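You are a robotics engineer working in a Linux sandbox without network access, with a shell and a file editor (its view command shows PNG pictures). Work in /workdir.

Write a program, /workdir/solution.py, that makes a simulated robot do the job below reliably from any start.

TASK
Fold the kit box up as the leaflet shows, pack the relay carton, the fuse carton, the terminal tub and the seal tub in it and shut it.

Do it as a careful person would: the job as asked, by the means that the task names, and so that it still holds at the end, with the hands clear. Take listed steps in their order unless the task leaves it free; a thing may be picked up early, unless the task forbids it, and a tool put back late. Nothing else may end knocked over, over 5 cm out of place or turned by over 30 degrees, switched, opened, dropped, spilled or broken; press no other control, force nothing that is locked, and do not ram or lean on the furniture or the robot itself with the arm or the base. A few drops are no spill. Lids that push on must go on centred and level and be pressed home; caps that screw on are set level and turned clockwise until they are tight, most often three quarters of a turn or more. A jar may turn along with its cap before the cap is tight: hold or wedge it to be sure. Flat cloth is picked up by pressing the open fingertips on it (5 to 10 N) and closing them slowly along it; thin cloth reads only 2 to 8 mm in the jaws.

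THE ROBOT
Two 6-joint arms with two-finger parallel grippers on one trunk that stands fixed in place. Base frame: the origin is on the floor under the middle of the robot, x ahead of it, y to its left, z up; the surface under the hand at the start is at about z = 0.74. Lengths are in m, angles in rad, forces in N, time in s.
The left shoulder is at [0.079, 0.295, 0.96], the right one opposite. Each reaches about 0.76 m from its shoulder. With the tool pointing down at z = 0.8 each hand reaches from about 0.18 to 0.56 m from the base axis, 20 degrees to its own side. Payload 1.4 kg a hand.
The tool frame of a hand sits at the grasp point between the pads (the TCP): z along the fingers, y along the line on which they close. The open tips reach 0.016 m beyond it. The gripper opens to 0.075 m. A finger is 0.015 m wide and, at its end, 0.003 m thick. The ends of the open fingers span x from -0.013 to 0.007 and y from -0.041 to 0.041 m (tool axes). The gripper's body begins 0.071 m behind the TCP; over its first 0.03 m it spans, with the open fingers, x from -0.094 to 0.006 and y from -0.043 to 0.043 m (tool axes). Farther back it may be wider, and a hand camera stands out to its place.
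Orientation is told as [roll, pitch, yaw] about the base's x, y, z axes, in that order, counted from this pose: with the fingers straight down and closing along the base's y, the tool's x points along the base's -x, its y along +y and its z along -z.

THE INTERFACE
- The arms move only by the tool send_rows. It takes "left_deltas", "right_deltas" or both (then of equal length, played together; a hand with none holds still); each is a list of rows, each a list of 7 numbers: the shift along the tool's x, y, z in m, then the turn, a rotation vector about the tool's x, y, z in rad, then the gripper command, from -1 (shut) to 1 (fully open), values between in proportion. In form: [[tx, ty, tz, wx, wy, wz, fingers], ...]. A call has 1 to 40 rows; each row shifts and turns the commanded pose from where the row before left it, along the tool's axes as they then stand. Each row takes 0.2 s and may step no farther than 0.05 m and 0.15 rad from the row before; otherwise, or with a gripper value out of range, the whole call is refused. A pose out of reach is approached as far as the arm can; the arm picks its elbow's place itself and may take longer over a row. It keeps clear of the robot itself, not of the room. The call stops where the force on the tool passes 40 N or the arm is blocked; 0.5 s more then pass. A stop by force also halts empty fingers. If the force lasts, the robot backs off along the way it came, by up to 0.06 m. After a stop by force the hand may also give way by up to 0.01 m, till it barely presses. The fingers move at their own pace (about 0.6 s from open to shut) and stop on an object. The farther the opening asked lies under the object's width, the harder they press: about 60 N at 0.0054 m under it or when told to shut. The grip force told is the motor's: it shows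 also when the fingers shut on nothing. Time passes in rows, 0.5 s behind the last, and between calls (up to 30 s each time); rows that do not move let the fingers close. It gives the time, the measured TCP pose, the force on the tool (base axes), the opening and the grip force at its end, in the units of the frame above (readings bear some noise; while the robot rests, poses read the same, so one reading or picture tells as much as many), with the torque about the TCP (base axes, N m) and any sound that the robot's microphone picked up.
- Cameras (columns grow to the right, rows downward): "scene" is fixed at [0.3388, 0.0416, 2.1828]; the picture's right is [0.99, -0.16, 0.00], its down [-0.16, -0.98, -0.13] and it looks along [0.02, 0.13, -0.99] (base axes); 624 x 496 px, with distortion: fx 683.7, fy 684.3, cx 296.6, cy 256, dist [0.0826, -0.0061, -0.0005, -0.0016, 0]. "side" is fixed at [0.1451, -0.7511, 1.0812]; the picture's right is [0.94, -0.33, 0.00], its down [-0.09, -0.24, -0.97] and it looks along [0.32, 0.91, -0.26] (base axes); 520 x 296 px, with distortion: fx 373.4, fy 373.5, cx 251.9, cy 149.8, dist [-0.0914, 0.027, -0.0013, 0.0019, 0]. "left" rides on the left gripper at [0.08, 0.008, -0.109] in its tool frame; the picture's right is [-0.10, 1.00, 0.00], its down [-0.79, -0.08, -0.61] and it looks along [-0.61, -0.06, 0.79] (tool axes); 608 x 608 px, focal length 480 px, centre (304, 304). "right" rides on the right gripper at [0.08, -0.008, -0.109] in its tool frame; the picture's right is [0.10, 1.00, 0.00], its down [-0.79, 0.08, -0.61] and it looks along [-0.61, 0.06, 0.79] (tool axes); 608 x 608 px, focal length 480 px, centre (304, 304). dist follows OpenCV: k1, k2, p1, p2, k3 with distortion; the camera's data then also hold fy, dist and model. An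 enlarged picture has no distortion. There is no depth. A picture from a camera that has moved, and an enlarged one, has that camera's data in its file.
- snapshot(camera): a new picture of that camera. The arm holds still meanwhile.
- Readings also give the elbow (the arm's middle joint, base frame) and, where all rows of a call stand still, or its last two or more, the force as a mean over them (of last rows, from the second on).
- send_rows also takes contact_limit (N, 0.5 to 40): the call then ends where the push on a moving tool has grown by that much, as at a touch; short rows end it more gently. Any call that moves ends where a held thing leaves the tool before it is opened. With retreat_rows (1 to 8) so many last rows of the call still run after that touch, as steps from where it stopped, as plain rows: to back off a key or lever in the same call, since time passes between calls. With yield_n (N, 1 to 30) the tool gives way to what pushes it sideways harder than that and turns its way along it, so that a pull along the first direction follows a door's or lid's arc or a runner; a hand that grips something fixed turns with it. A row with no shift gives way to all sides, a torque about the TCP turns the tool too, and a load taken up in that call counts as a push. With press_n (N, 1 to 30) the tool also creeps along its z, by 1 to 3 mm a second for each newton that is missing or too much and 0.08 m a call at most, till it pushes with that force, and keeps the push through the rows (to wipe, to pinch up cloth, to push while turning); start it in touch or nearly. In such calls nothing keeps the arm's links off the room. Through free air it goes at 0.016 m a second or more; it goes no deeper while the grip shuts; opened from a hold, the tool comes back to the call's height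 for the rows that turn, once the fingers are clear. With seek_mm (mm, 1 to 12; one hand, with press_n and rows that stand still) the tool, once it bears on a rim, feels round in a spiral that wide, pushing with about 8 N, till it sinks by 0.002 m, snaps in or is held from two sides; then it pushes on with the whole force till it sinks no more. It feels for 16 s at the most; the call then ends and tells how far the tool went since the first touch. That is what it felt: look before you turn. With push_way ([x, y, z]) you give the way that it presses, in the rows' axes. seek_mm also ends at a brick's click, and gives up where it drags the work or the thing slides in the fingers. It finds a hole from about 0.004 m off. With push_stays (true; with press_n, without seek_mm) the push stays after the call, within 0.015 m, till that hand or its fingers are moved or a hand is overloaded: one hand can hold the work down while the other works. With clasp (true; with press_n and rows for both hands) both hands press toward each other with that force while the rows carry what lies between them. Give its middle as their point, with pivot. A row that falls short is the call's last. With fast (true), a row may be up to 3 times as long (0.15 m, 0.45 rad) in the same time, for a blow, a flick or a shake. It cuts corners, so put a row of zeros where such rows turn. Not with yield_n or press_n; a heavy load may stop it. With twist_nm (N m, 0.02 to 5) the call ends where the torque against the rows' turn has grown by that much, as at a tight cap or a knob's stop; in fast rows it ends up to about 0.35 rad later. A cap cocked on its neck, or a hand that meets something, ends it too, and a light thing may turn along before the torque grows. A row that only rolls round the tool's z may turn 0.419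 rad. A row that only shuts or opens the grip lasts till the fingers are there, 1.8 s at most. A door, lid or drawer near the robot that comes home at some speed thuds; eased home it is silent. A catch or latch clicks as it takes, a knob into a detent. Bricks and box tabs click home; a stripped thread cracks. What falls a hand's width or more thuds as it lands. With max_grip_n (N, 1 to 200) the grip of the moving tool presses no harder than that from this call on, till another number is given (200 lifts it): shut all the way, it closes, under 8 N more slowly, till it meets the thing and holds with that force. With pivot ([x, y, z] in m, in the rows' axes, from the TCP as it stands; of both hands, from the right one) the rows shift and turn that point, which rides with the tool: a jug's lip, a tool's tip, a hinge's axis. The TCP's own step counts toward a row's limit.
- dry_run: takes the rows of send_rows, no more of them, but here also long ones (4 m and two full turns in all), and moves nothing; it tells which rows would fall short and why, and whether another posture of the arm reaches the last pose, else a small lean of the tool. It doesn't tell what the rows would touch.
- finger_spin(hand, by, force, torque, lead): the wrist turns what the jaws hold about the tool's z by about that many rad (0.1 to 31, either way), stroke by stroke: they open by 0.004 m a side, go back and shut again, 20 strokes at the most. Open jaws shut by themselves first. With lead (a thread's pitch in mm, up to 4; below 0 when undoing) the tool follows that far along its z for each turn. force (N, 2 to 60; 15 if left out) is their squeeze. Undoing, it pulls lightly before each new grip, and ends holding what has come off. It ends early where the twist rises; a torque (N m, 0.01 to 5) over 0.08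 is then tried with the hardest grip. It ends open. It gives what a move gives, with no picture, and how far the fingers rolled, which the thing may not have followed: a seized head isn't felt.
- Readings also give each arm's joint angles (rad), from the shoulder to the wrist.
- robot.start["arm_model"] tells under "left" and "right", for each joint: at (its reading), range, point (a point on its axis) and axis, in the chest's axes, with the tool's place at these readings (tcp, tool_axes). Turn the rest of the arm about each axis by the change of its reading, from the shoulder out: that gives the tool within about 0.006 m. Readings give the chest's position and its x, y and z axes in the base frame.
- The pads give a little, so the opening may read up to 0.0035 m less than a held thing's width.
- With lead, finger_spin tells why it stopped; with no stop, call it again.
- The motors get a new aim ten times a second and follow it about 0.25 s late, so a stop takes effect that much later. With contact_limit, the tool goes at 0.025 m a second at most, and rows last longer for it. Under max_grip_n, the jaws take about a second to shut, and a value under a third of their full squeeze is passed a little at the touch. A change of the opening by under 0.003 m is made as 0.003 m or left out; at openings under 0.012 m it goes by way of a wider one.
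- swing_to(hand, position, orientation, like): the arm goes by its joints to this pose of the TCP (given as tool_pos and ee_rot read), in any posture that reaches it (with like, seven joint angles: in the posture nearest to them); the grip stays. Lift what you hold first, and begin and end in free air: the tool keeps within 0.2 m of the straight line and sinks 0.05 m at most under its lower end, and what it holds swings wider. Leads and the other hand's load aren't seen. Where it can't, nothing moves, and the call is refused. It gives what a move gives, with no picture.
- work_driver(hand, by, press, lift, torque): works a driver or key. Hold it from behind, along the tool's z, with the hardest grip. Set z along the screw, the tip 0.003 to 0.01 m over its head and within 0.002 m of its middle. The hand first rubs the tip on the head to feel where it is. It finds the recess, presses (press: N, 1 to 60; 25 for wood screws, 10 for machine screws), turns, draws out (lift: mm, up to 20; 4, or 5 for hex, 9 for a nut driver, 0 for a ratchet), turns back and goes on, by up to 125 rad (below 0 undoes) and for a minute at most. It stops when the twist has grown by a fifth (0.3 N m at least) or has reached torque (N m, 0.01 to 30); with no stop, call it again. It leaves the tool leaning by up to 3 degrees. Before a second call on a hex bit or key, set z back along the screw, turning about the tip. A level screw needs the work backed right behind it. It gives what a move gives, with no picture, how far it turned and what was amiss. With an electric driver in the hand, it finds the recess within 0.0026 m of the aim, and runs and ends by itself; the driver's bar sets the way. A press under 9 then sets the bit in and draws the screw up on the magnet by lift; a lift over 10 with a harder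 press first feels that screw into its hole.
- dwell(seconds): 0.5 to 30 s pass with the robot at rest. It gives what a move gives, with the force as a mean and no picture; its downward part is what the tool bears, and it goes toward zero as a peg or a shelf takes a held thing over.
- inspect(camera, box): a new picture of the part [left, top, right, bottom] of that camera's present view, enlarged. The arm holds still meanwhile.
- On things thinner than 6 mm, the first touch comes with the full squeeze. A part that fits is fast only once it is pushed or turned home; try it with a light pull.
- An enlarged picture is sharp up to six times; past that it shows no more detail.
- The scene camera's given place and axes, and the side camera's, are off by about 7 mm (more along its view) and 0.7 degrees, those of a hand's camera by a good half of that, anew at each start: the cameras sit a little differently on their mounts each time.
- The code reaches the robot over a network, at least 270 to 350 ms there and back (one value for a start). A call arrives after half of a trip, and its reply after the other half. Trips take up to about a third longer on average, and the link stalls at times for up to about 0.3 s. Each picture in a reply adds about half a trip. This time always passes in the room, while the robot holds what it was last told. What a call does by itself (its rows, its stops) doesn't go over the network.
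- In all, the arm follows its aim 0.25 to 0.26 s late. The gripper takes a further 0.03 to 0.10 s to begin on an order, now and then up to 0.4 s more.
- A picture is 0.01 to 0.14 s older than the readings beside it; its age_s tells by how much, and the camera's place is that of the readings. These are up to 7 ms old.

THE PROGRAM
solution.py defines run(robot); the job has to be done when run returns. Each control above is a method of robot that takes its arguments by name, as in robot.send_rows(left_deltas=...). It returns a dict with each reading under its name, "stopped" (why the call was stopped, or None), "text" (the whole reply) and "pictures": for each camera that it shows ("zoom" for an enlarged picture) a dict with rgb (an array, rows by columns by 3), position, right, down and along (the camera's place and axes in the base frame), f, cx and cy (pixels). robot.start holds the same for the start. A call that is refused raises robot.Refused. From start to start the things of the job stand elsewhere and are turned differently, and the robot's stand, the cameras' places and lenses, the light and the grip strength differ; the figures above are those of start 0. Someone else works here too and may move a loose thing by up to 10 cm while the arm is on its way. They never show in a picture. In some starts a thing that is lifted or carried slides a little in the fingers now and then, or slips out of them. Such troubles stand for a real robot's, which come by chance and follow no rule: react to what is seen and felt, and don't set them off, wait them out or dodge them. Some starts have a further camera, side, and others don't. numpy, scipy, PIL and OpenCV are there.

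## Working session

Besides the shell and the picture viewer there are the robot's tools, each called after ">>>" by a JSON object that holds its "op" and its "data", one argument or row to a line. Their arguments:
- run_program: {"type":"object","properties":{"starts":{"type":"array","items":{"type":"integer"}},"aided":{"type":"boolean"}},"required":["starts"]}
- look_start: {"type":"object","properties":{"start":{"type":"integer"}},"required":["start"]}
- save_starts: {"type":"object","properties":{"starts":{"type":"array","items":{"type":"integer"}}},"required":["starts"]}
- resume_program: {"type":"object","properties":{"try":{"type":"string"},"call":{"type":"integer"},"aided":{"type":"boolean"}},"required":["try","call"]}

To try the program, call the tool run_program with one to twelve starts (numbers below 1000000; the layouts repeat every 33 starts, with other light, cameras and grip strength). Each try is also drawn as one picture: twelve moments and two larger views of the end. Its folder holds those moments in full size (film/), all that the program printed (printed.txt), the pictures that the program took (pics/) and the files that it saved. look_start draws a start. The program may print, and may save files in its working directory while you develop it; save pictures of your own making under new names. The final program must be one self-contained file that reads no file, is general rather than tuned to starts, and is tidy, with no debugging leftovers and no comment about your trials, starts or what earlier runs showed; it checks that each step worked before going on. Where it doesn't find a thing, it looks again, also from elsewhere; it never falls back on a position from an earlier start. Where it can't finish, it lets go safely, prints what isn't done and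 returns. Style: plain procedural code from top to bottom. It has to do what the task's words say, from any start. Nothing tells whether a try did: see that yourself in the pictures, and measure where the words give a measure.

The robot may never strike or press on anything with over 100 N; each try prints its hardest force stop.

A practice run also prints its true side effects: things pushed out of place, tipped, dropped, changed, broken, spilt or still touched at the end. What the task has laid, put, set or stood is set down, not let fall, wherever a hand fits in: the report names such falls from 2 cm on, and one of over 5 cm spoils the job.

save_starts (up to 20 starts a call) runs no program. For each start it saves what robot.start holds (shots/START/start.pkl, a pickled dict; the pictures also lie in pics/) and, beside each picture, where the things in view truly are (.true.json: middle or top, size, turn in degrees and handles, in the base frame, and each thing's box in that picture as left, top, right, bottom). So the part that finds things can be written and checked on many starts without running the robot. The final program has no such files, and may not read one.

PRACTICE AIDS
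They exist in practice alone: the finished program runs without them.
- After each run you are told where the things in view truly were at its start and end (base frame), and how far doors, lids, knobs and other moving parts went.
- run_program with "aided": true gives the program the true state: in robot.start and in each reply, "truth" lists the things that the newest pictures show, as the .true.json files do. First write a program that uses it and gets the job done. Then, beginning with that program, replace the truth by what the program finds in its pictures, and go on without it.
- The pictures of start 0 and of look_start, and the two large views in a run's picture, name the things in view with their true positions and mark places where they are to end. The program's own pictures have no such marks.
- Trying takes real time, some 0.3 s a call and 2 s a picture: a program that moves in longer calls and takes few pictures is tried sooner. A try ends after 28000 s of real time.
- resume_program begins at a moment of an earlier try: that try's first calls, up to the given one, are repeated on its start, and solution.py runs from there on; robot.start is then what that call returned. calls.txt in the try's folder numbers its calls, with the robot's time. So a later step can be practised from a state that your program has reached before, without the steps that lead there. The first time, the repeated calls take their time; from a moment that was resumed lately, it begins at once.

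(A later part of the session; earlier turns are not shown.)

```bash
cd /workdir; ls; tail -60 runs/091_start120/log.txt | cut -c1-260
```

```text
dev
pics
runs
shots
solution.py
start0
tools
view
[193] lift_hand L[-180.9   11.2  116.5] e[-10.   10.7  31.5] F[0 0 2] w0 | rside=86 lside=80 rfe=-9 lfe=-10 rbe=-9 lbe=-10 (380 -144 742 y-103 t0)
[194] travel L[-179.9    9.1  115.2] e[-9.9  9.1 30.2] F[-1  2  0] w0 | rside=86 lside=80 rfe=-9 lfe=-10 rbe=-9 lbe=-10 (380 -144 742 y-103 t0)
[195] lift_hand R[ 58.9  22.3 144.6] e[-10.2  22.   44.6] F[1 0 1] w75 | rside=86 lside=80 rfe=-9 lfe=-10 rbe=-9 lbe=-10 (380 -144 742 y-103 t0)
[196] travel R[152.5  25.6 107.4] e[-17.5  25.6  22.4] F[-1 -3  0] w0 | rside=86 lside=80 rfe=-9 lfe=-10 rbe=-9 lbe=-10 (380 -144 742 y-103 t0)
[197] look scene True fit 0.88 n611 r19 c14 box [ 368.9 -141.3] -102.6 (380 -144 742 y-103 t0) rside=86/86 lside=79/80 rfe=-10/-9 lfe=-10/-10 rbe=-9/-9 lbe=-9/-10
[197] BEGIN turning the left ears in  | rside=86 lside=80 rfe=-9 lfe=-10 rbe=-9 lbe=-10 (380 -144 742 y-103 t0) t436 real 541
[198] hold_floor R[ 4.9 27.3 74.6] e[-29.1  27.3  56.6] F[1 0 1] w0 | rside=86 lside=80 rfe=-9 lfe=-10 rbe=-9 lbe=-10 (380 -144 742 y-103 t0)
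[199] look right True fit 0.83 n209 r5 c0 [ 0.6  0.3 -0.6] box [ 369.1 -141.1] -102.6 (380 -144 742 y-103 t0) rside=86/86 lside=79/80 rfe=-10/-9 lfe=-10/-10 rbe=-9/-9 lbe=-9/-10
[200] hold_floor R[29.5 10.2 14.3] e[-4.5 10.2 11.3] F[1 0 1] w0 | rside=86 lside=80 rfe=-9 lfe=-10 rbe=-9 lbe=-10 (380 -144 742 y-103 t0)
[201] turn_ear L[-101.   104.7   64.3] e[-10.1  11.2  39. ] F[ 0 -1  2] w46 | rside=86 lside=80 rfe=-9 rbe=-9 lbe=-10 (380 -144 742 y-103 t0)
[202] look left True fit 0.84 n339 r6 c0 [-0.4  0.2  1. ] box [ 369.3 -141.2] -102.6 (380 -144 742 y-103 t0) rside=86/86 lside=79/80 rfe=-10/-9 lfe=-10/? rbe=-9/-9 lbe=-9/-10
[203] turn_ear L[-53.3  48.   57.4] e[-16.1   5.3  28.8] F[3 6 0] w46 | rside=86 lside=80 rfe=-9 lfe=-10 rbe=-9 lbe=-10 (380 -144 742 y-103 t0)
[204] wait  | rside=86 lside=80 rfe=-9 lfe=-10 rbe=-9 lbe=-10 (380 -144 742 y-103 t0) t462 real 566
[205] turn_ear L[-50.6  95.7 111.5] e[-13.7  13.7  35.4] F[ 1  2 -2] w46 | rside=86 lside=80 rfe=-9 rbe=-9 lbe=-10 (380 -144 742 y-103 t0)
[206] turn_ear L[-118.6  -81.4   49. ] e[-8.  11.9 27. ] F[1 2 1] w0 | rside=86 lside=80 rfe=-9 lfe=-10 rbe=-9 lbe=-10 (380 -144 742 y-103 t0)
[207] look left True fit 0.83 n295 r5 c0 [-0.7  1.  -0.2] box [ 369.3 -141. ] -102.6 (380 -144 742 y-103 t0) rside=86/86 lside=79/80 rfe=-10/-9 lfe=-10/-10 rbe=-9/-9 lbe=82/-10
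[208] turn_ear L[-72.7 -22.7  56.1] e[-13.5  20.8  34.1] F[-2 -3  0] w0 | rside=86 lside=80 rfe=-9 lfe=-10 rbe=-9 lbe=-10 (380 -144 742 y-103 t0)
[209] wait  | rside=86 lside=80 rfe=-9 lfe=-10 rbe=-9 lbe=-10 (380 -144 742 y-103 t0) t491 real 589
[210] turn_ear L[-68.9 -72.  101.6] e[-9.7 10.8 29.6] F[ 0  1 -1] w0 | rside=86 lside=80 rfe=-9 lfe=-10 rbe=-9 lbe=-10 (380 -144 742 y-103 t0)
[211] lift_hand L[-69.5 -73.2 114.7] e[-10.3   9.6  29.7] F[ 0 -1 -2] w0 | rside=86 lside=80 rfe=-9 lfe=-10 rbe=-9 lbe=-10 (380 -144 742 y-103 t0)
[212] travel L[-183.8   11.5  119. ] e[-13.8  11.5  34. ] F[-2 -6 -2] w0 | rside=86 lside=80 rfe=-9 lfe=-10 rbe=-9 lbe=-10 (380 -144 742 y-103 t0)
[213] lift_hand R[ 19.7  25.2 138.2] e[-14.4  25.3  53.2] F[-1  1 -2] w0 | rside=86 lside=80 rfe=-9 lfe=-10 rbe=-9 lbe=-10 (380 -144 742 y-103 t0)
[214] turn_ears R[ 59.4  22.9 146.7] e[-10.6  22.9  46.7] F[0 3 1] w75 | rside=86 lside=80 rfe=-9 lfe=-10 rbe=-9 lbe=-10 (380 -144 742 y-103 t0)
[215] look right True fit 0.89 n427 r40 c0 [-0.1  0.6  0.1] box [ 368.4 -141.5] -102.5 (380 -144 742 y-103 t0) rside=86/86 lside=81/80 rfe=-10/-9 lfe=-10/-10 rbe=-9/-9 lbe=-9/-10
[216] lift_hand L[-181.9   12.3  118.2] e[-11.3  11.2  33.2] F[0 1 2] w0 | rside=86 lside=80 rfe=-9 lfe=-10 rbe=-9 lbe=-10 (380 -144 742 y-103 t0)
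[217] travel L[-180.6    8.8  116.1] e[-10.6   8.8  31.1] F[2 6 1] w0 | rside=86 lside=80 rfe=-9 lfe=-10 rbe=-9 lbe=-10 (380 -144 742 y-103 t0)
[218] lift_hand R[ 59.7  22.  144.4] e[-9.7 21.3 44.4] F[-1  0  2] w75 | rside=86 lside=80 rfe=-9 lfe=-10 rbe=-9 lbe=-10 (380 -144 742 y-103 t0)
[219] travel R[152.7  25.9 107. ] e[-17.3  25.9  22. ] F[-1 -4  0] w0 | rside=86 lside=80 rfe=-9 lfe=-10 rbe=-9 lbe=-10 (380 -144 742 y-103 t0)
[220] look scene True fit 0.87 n610 r19 c14 box [ 369.6 -140.9] -102.6 (380 -144 742 y-103 t0) rside=86/86 lside=79/80 rfe=-10/-9 lfe=-11/-10 rbe=-8/-9 lbe=-9/-10
[220] BEGIN turning the left ears in  | rside=86 lside=80 rfe=-9 lfe=-10 rbe=-9 lbe=-10 (380 -144 742 y-103 t0) t520 real 619
[221] hold_floor R[ 3.3 26.6 74.7] e[-30.7  26.6  56.7] F[1 0 2] w0 | rside=86 lside=80 rfe=-9 lfe=-10 rbe=-9 lbe=-10 (380 -144 742 y-103 t0)
[222] look right True fit 0.87 n201 r5 c0 [ 0.5  0.3 -0.6] box [ 369.8 -140.8] -102.6 (380 -144 742 y-103 t0) rside=85/86 lside=79/80 rfe=-10/-9 lfe=-11/-10 rbe=-8/-9 lbe=-9/-10
[223] hold_floor R[29.6 10.1 13.8] e[-4.4 10.1 10.8] F[0 1 1] w0 | rside=86 lside=80 rfe=-9 lfe=-10 rbe=-9 lbe=-10 (380 -144 742 y-103 t0)
[224] turn_ear L[-101.3  106.2   65.5] e[-10.3  12.7  40.2] F[-1  0  2] w46 | rside=86 lside=80 rfe=-9 rbe=-9 lbe=-10 (380 -144 742 y-103 t0)
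[225] look left True fit 0.88 n330 r6 c0 [-1.1  0.4  0.4] box [ 369.8 -140.9] -102.6 (380 -144 742 y-103 t0) rside=85/86 lside=79/80 rfe=-10/-9 lfe=-11/? rbe=-8/-9 lbe=-10/-10
[226] turn_ear L[-53.  47.  58.] e[-15.7   4.3  29.4] F[ 3  5 -1] w46 | rside=86 lside=80 rfe=-9 lfe=-10 rbe=-9 lbe=-10 (380 -144 742 y-103 t0)
[227] wait  | rside=86 lside=80 rfe=-9 lfe=-10 rbe=-9 lbe=-10 (380 -144 742 y-103 t0) t546 real 640
[228] turn_ear L[-51.   96.3 114.1] e[-14.1  14.2  38. ] F[ 0  0 -2] w46 | rside=86 lside=80 rfe=-9 rbe=-9 lbe=-10 (380 -144 742 y-103 t0)
[229] turn_ear L[-119.1  -80.7   52. ] e[-8.4 12.6 30. ] F[-1  0  1] w0 | rside=86 lside=80 rfe=-9 lfe=-10 rbe=-9 lbe=-10 (380 -144 742 y-103 t0)
[230] look left True fit 0.83 n320 r5 c0 [-0.5  0.7  0.3] box [ 370.  -140.8] -102.6 (380 -144 742 y-103 t0) rside=85/86 lside=79/80 rfe=-10/-9 lfe=-10/-10 rbe=-8/-9 lbe=82/-10
[231] turn_ear L[-73.8 -22.6  56.5] e[-14.6  21.   34.5] F[-4 -5  0] w0 | rside=86 lside=80 rfe=-9 lfe=-10 rbe=-9 lbe=-10 (380 -144 742 y-103 t0)
[232] wait  | rside=86 lside=80 rfe=-9 lfe=-10 rbe=-9 lbe=-10 (380 -144 742 y-103 t0) t574 real 666
[233] turn_ear L[-68.2 -70.3 102.6] e[-9.  12.5 30.6] F[ 0  1 -2] w0 | rside=86 lside=80 rfe=-9 lfe=-10 rbe=-9 lbe=-10 (380 -144 742 y-103 t0)
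[234] lift_hand L[-69.1 -72.2 114. ] e[-9.9 10.6 29. ] F[ 0 -1 -3] w0 | rside=86 lside=80 rfe=-9 lfe=-10 rbe=-9 lbe=-10 (380 -144 742 y-103 t0)
[235] travel L[-183.5   10.1  118.8] e[-13.5  10.1  33.8] F[-1 -5  0] w0 | rside=86 lside=80 rfe=-9 lfe=-10 rbe=-9 lbe=-10 (380 -144 742 y-103 t0)
[236] lift_hand R[ 19.4  25.1 137.9] e[-14.6  25.3  52.9] F[-1  0 -2] w0 | rside=86 lside=80 rfe=-9 lfe=-10 rbe=-9 lbe=-10 (380 -144 742 y-103 t0)
[237] turn_ears R[ 59.5  23.1 145.5] e[-10.5  23.1  45.5] F[-2  3 -1] w75 | rside=86 lside=80 rfe=-9 lfe=-10 rbe=-9 lbe=-10 (380 -144 742 y-103 t0)
[238] look right True fit 0.88 n426 r40 c0 [-0.2  0.5 -0.1] box [ 369.2 -141.4] -102.5 (380 -144 742 y-103 t0) rside=85/86 lside=81/80 rfe=-10/-9 lfe=-9/-10 rbe=-8/-9 lbe=-9/-10
[239] lift_hand L[-181.6   12.2  119. ] e[-10.8  11.3  34. ] F[-1  0  0] w0 | rside=86 lside=80 rfe=-9 lfe=-10 rbe=-9 lbe=-10 (380 -144 742 y-103 t0)
[240] travel L[-180.4   10.5  118.6] e[-10.4  10.5  33.6] F[1 4 1] w0 | rside=86 lside=80 rfe=-9 lfe=-10 rbe=-9 lbe=-10 (380 -144 742 y-103 t0)
[241] lift_hand R[ 59.   21.9 141.9] e[-10.2  21.3  41.9] F[ 2 -1  1] w75 | rside=86 lside=80 rfe=-9 lfe=-10 rbe=-9 lbe=-10 (380 -144 742 y-103 t0)
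[242] travel R[153.   25.8 106.9] e[-17.   25.8  21.9] F[-1 -3 -1] w0 | rside=86 lside=80 rfe=-9 lfe=-10 rbe=-9 lbe=-10 (380 -144 742 y-103 t0)
[243] look scene True fit 0.88 n611 r19 c0 box [ 370.1 -140.8] -102.6 (380 -144 742 y-103 t0) rside=86/86 lside=81/80 rfe=-10/-9 lfe=-11/-10 rbe=-8/-9 lbe=-9/-10
[243] UNFINISHED turning the left ears in did not work
[244] release L[-185.5    9.3  136.2] e[-6.  -0.  17.7] F[ 2  0 -2] w0 | rside=86 lside=80 rfe=-9 lfe=-10 rbe=-9 lbe=-10 (380 -144 742 y-103 t0)
[245] release R[139.5  44.5 135.5] e[-14.2  19.2  28.5] F[-1 -2  1] w0 | rside=86 lside=80 rfe=-9 lfe=-10 rbe=-9 lbe=-10 (380 -144 742 y-103 t0)
[247] release L[-208.2   13.2  202. ] e[-13.1   6.2  32. ] F[ 1  1 -2] w20 | rside=86 lside=80 rfe=-9 lfe=-10 rbe=-9 lbe=-10 (380 -144 742 y-103 t0)
[249] release R[165.6  63.  194.3] e[ 3.4 22.7 32.3] F[-3 -4 -1] w20 | rside=86 lside=80 rfe=-9 lfe=-10 rbe=-9 lbe=-10 (380 -144 742 y-103 t0)
[250] travel L[-410.3 -262.9  198.7] e[-7.4  1.3 18.7] F[0 0 0] w75 | rside=86 lside=80 rfe=-9 rbe=-9 lbe=-10 (380 -144 742 y-103 t0)
[251] travel R[ 201.1 -112.1  186.2] e[-1.1 17.   6.2] F[1 2 2] w75 | rside=86 lside=80 rfe=-9 lfe=-10 rbe=-9 (380 -144 742 y-103 t0)
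```

```bash
cd /workdir; wc -l dev/*.py; grep -n "^def " dev/steps.py dev/moves.py dev/main.py
```

```text
    83 dev/box.py
    29 dev/clash.py
   966 dev/core.py
   120 dev/dbg.py
    23 dev/exp.py
    78 dev/fake.py
    25 dev/go.py
   275 dev/items.py
    48 dev/kin.py
   138 dev/main.py
   228 dev/moves.py
   558 dev/steps.py
  2571 total
dev/steps.py:5:def step(hand, place, stance, width=0, pad=None, force=(0, 0, 0)):
dev/steps.py:17:def wait(seconds):
dev/steps.py:22:def work(hand, goal, way, pushes, lag):
dev/steps.py:32:def stance2(camera, sideways, back):
dev/steps.py:37:def hold_floor(hand, x, y, press=16, stance=(-90, 0, 28), check=True):
dev/steps.py:45:def lift_hand(hand, z=85):
dev/steps.py:50:def stand_by(hand):
dev/steps.py:56:def edge_point(radius, angle, bite, lean):
dev/steps.py:63:def reached(hand):
dev/steps.py:68:def prise_side(hand):
dev/steps.py:86:def push_side(hand):
dev/steps.py:102:def turn_ear(hand, end):
dev/steps.py:118:def raise_side(hand):
dev/steps.py:125:def turn_ears(hand):
dev/steps.py:138:def on_blank(name, place, **folds):
dev/steps.py:147:def posed(hand, place, R, width, force=(0, 0, 0)):
dev/steps.py:152:def pinch(hand, name, place, bearing, camera, width, back_off=0, force=(0, 0, 0), **folds):
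dev/steps.py:161:def put_estimate(place):
dev/steps.py:165:def shift_box(hand, place):
dev/steps.py:173:def on_wall(hand, z, width):
dev/steps.py:177:def take_wall(hand):
dev/steps.py:184:def slip_under(hand, beside, under):
dev/steps.py:192:def raise_front():
dev/steps.py:222:def roll_point(front, top, inner, bite, lean):
dev/steps.py:238:def roll_front(hand):
dev/steps.py:256:def on_front(hand, z, width, lean=0, down=0, back=0, y=-68):
dev/steps.py:261:def straddle_front(hand):
dev/steps.py:271:def fold_down(hand):
dev/steps.py:276:def lock_front(hand):
dev/steps.py:311:def fold_front(hand='left'):
dev/steps.py:328:def raise_lid(place):
dev/steps.py:351:def sloped(slope):
dev/steps.py:357:def take_lid(hand, name, place, bearing, upright=86):
dev/steps.py:372:def on_wing(hand, wing, width=0, back_off=0):
dev/steps.py:376:def on_flap(hand, width=0, back_off=0, flap=0, slope=86, place=(52, 220), bearing=215):
dev/steps.py:380:def astride(hand, x, front, width, push=0):
dev/steps.py:387:def twist_wing(hand, last=113):
dev/steps.py:397:def lay_wing_over(hand):
dev/steps.py:412:def fold_wing(hand):
dev/steps.py:423:def hand_over_flap(hand, back_off, **grasp):
dev/steps.py:430:def fold_flap(hand, last=120):
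dev/steps.py:443:def fold_wings_and_flap():
dev/steps.py:457:def on_lid(hand, back, lid, push=0, x=60, along=75, clear=0):
dev/steps.py:463:def on_corner(hand, gape, flap, wider=0, above=0, push=0):
dev/steps.py:473:def spread_walls():
dev/steps.py:484:def on_roll(z, width, y=-63, back=0):
dev/steps.py:488:def swing_lid():
dev/steps.py:513:def behind_box(x, y, z, push=0):
dev/steps.py:517:def tuck_flap():
dev/steps.py:539:def on_top(gape, width=31, lean=0, push=0):
dev/steps.py:545:def press_lid():
dev/steps.py:554:def check_lid():
dev/moves.py:30:def calibrate(hand, count):
dev/moves.py:56:def locate(*doubtful, earlier=None):
dev/moves.py:73:def outline_gap(B):
dev/moves.py:78:def best_place(part):
dev/moves.py:91:def is_at(place, far=0.012, angle=4):
dev/moves.py:95:def way_through(*corners):
dev/moves.py:108:def on_edge(hold, out=0, z=0, force=(0, 0, 0)):
dev/moves.py:116:def longest_hold(hand, point, outward, way):
dev/moves.py:131:def best_grip(way):
dev/moves.py:145:def carries_needed(way):
dev/moves.py:150:def way_to(place):
dev/moves.py:167:def carry_blank(way):
dev/moves.py:199:def lay_out():
dev/moves.py:220:def move_by_wall(place):
dev/main.py:10:def attempt(what, action, done, *doubtful):
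dev/main.py:29:def bring_to(part):
dev/main.py:34:def look_round():
dev/main.py:45:def make_ready():
dev/main.py:53:def fold_sides():
dev/main.py:61:def close_front():
dev/main.py:70:def stand_lid():
dev/main.py:79:def fold_lid():
dev/main.py:83:def pack_all():
dev/main.py:94:def close_box():
dev/main.py:114:def carry_out(stage):
dev/main.py:127:def run(robot):
```

```bash
cd /workdir; sed -n 1,136p dev/steps.py; cat dev/main.py
```

```text
import core
from core import *


def step(hand, place, stance, width=0, pad=None, force=(0, 0, 0)):
    """A step in the box's axes (mm, degrees, N) as told for the right hand; the left hand's is its mirror image.

    With pad (a bearing), the place is not the middle between the tips but the tip of the finger on that side.
    """
    R = attitude(*stance)
    aside = 0 if pad is None else np.sign(R[:, 1] @ [cos(pad), sin(pad), 0]) * width / 2
    place = np.array(place) - aside * R[:, 1]
    mirror = np.diag([SIGN[hand], 1, 1])
    return Step(at(*mirror @ place, mirror @ R @ np.diag([1, SIGN[hand], 1])), width, rz(S.x[5]) @ mirror @ force)


def wait(seconds):
    note(S.robot.dwell(seconds=seconds))
    core.trace('wait')  #dev


def work(hand, goal, way, pushes, lag):
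    """Go to a step, pushing harder and harder one way while the fingertips lag (mm). Gives whether they get there."""
    way = rz(S.x[5]) @ way
    for extra in pushes:
        follow({hand: [goal._replace(force=goal.force + extra * way)]}, 0.04, rest=2)
        if (goal.pose - tip(hand))[:3, 3] @ way < lag * MM:
            return True
    return False


def stance2(camera, sideways, back):
    """A stance from a lean to the hand's own side and a lean toward the front of the box."""
    return camera, np.arctan2(-back, sideways) / DEG, np.hypot(sideways, back)


def hold_floor(hand, x, y, press=16, stance=(-90, 0, 28), check=True):
    high = max(18, (present(hand).pose[2, 3] - TABLE) / MM)
    follow({hand: [step(hand, (x, y, z), stance) for z in (high, 18)]})
    if check:
        look_before(hand)
    follow({hand: [step(hand, (x, y, 3), stance, force=(0, 0, -f)) for f in (0, press)]}, 0.04)


def lift_hand(hand, z=85):
    M, width, _ = present(hand)
    follow({hand: [Step(M, width), Step(shifted(M, UP * max(TABLE + z * MM - M[2, 3], 0)), width)]})


def stand_by(hand):
    lift_hand(hand)
    travel(hand, step(hand, (170, 0, 85), (-90, 0, 15)))
    anchor(hand)


def edge_point(radius, angle, bite, lean):
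    """Distance out and height of a fingertip whose pad bears on the edge of a flap (mm)."""
    slope = min(lean, 90 - angle)
    return (radius * cos(angle) + 1.5 * sin(angle) - bite * sin(slope),
            1.5 + radius * sin(angle) - 1.5 * cos(angle) - bite * cos(slope))


def reached(hand):
    """Where the fingertips are, in the terms of step()."""
    return (inv(box_place()) @ core.tip(hand))[:3, 3] / MM * [SIGN[hand], 1, 1]


def prise_side(hand):
    """Lift a side wall by friction on its edge, higher each time, until it stays clear of the bench."""
    def P(x, z, force=(0, 0, 0)):
        return step(hand, (x, 0, z), (-90, 0, 6), 36, 0, force)
    name = hand[0] + 'side'
    follow({hand: [P(140, 70), P(137, 9)]})
    look_before(hand)
    for top in (27, 30, 35, 40):
        if fold(name) > 6:
            return
        top -= int(43 * sin(fold(name)))
        follow({hand: [P(135, 0, (0, 0, -4)), P(129, 0, (-13, 0, -4))]}, 0.03, rest=2)
        lift = [P(129, min(z, top), (-13, 0, 0)) for z in range(6, top + 12, 3)]
        follow({hand: lift + [P(121, top - 3), P(121, 62), P(142, 62), P(142, 9)]}, 0.1)
        expect(name, 12, 6)
        look(hand, name)


def push_side(hand):
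    def P(angle, push):
        lean = np.interp(angle, (20, 90, 150), (25, 15, 5))
        out, z = edge_point(43, angle, np.interp(angle, (5, 60, 110), (3, 7, 10)), lean)
        rise = min(lean, 90 - angle)
        return step(hand, (86.5 + out, 0, max(z, 0)), (-90, 0, lean), 36, 0, (-push * cos(rise), 0, push * sin(rise)))
    follow({hand: [step(hand, (x, 0, 0), (-90, 0, 25), 36, 0, (-f, 0, -3)) for x, f in ((139, 0), (129, 7))]}, 0.03, rest=2)
    follow({hand: [P(a, np.interp(a, (20, 45, 70, 120, 135, 150), (8, 4, 3, 3, 5, 9))) for a in range(10, 151, 10)]}, 0.035)
    wait(25)
    back = [P(a, 0) for a in range(135, 65, -15)]
    follow({hand: back + [step(hand, (108, 0, 70), (-90, 0, 15), 36, 0)]}, 0.05)
    expect(hand[0] + 'side', 85, 6)
    expect(hand[0] + 'fe', -6, 8)
    expect(hand[0] + 'be', -6, 8)


def turn_ear(hand, end):
    """Swing the front (end -1) or back (end 1) ear inward; a back ear is pushed low down at first, or it digs into the floor."""
    def P(angle, rise=0, push=0):
        c, s, low = cos(angle), sin(angle), np.interp(angle, (55, 105), (1, 0)) * (end > 0)
        stance = (min(90 - angle, 45), 10, 18) if end < 0 else stance2(-90, 17 + 10 * low, np.interp(angle, (20, 90), (18, 15)))
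        radius = 36 + 2 * low
        place = 90 - radius * s + 6 * c, end * (63.2 + radius * c + 6 * s), 22 - 7 * low + rise
        return step(hand, place, stance, 46 * (end > 0), 0, (-push * c, -push * end * s, 0))
    follow({hand: [P(-25, 60), P(-25)]})
    look_before(hand)
    follow({hand: [P(angle, push=1) for angle in np.linspace(0, 132, 10)]}, 0.04, 0.3)
    wait(10)
    follow({hand: [P(102), P(72), P(67, 50)]}, 0.06)
    expect(hand[0] + ('fe' if end < 0 else 'be'), 82, 8)


def raise_side(hand):
    hold_floor(OTHER[hand], 34, 0, 20)
    if fold(hand[0] + 'side') < 10:
        prise_side(hand)
    push_side(hand)


def turn_ears(hand):
    """Swing both ears of one side inward, and look at them with the other hand's camera."""
    ears = {1: hand[0] + 'be', -1: hand[0] + 'fe'}
    hold_floor(OTHER[hand], 34, 0)
    for end, name in ears.items():
        if fold(name) < 72:
            turn_ear(hand, end)
    stand_by(hand)
    lift_hand(OTHER[hand])
    follow({OTHER[hand]: [step(OTHER[hand], (70, 0, 100), (-10, -60, 15), 75)]})
    look(OTHER[hand], *ears.values())

import core
from core import *
from steps import *
from items import *
from moves import *

# ---------------------------------------------------------------- the job


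def attempt(what, action, done, *doubtful):
    """Do a step, and again if need be, until the box is seen to be as it should."""
    for _ in range(3):
        if done():
            return
        core.trace('BEGIN ' + what)  #dev
        earlier = S.x[FOLDS].copy()
        try:
            action()
        except Lost:
            core.trace('LOST')  #dev
            release(*HANDS)
        for hand in HANDS:
            stand_by(hand)
        locate(*doubtful, earlier=earlier)
    if not done():
        raise Unfinished(what + ' did not work')


def bring_to(part):
    place = best_place(part)
    attempt('moving the box', lambda: move_by_wall(place), lambda: is_at(place, 0.018, 5))


def look_round():
    withdraw(*HANDS)
    survey(take('scene'))
    search_box(180)
    locate()
    for hand in HANDS:
        calibrate(hand, 4)
    locate()
    survey(take('scene'))


def make_ready():
    lay_out()
    for hand in HANDS:
        calibrate(hand, 3)
    for hand in HANDS:
        stand_by(hand)


def fold_sides():
    for hand in ('right', 'left'):
        side = hand[0] + 'side'
        attempt('raising the %s wall' % hand, lambda: raise_side(hand), lambda: fold(side) > 76, side)
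    for hand in HANDS:
        attempt('turning the %s ears in' % hand, lambda: turn_ears(hand), lambda: min(fold(hand[0] + 'fe'), fold(hand[0] + 'be')) > 72)


def close_front():
    def lift_and_roll():
        bring_to('front')
        attempt('raising the front wall', raise_front, lambda: fold('front') > 17)
        bring_to('front')
        fold_front()
    attempt('rolling the front wall', lift_and_roll, lambda: 'click' in S.heard and fold('front') > 80, 'front', 'top', 'inner')


def stand_lid():
    def lift():
        if joint_room('left', on_wall('left', 55, 30).pose) < 0.08:
            bring_to('lid')
        raise_lid(best_place('lid'))
    attempt('raising the lid', lift, lambda: fold('back') + fold('lid') > 55, 'back')
    bring_to('wings')


def fold_lid():
    attempt('folding the wings and the flap', fold_wings_and_flap, lambda: fold('flap') > 40, 'rwing', 'lwing', 'flap')


def pack_all():
    withdraw(*HANDS)
    for _ in range(14):
        locate()
        missing = [name for name in ITEMS if not (find_item(name) and packed(name))]
        if not missing:
            return
        pack(missing[0])
    raise Unfinished('the %s could not be packed' % ' and the '.join(missing))


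def close_box():
    def shut():
        if fold('back') + fold('lid') > 160:
            return press_lid()
        bring_to('wings')
        for hand in HANDS:
            stand_by(hand)
        spread_walls()
        if swing_lid():
            tuck_flap()
    attempt('shutting the lid', shut, lambda: fold('back') + fold('lid') > 174, 'lid', 'rwing', 'lwing')
    withdraw(*HANDS)


STAGES = [
    ('finding the blank', look_round), ('laying it out', make_ready), ('folding the sides and the ears', fold_sides),
    ('locking the front wall', close_front), ('raising the lid', stand_lid), ('folding the wings and the flap', fold_lid),
    ('packing the box', pack_all), ('shutting the box', close_box)]


def carry_out(stage):
    """Do a stage; where a hand runs into something, let go, find the box again and take the stage up once more."""
    for _ in range(2):
        try:
            return stage()
        except Lost:
            core.trace('LOST STAGE')  #dev
            release(*HANDS)
            withdraw(*HANDS)
            locate()
    stage()


def run(robot):
    begin(robot)
    for k, (_, stage) in enumerate(STAGES):
        try:
            carry_out(stage)
        except (Unfinished, Lost, robot.Refused) as trouble:
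            print('Stopped: %s. Not done: %s.' % (trouble, ', '.join(what for what, _ in STAGES[k:])))
            with contextlib.suppress(Lost, robot.Refused):
                release(*HANDS)
                withdraw(*HANDS)
            return
    print('The box is folded, packed and shut.')
```

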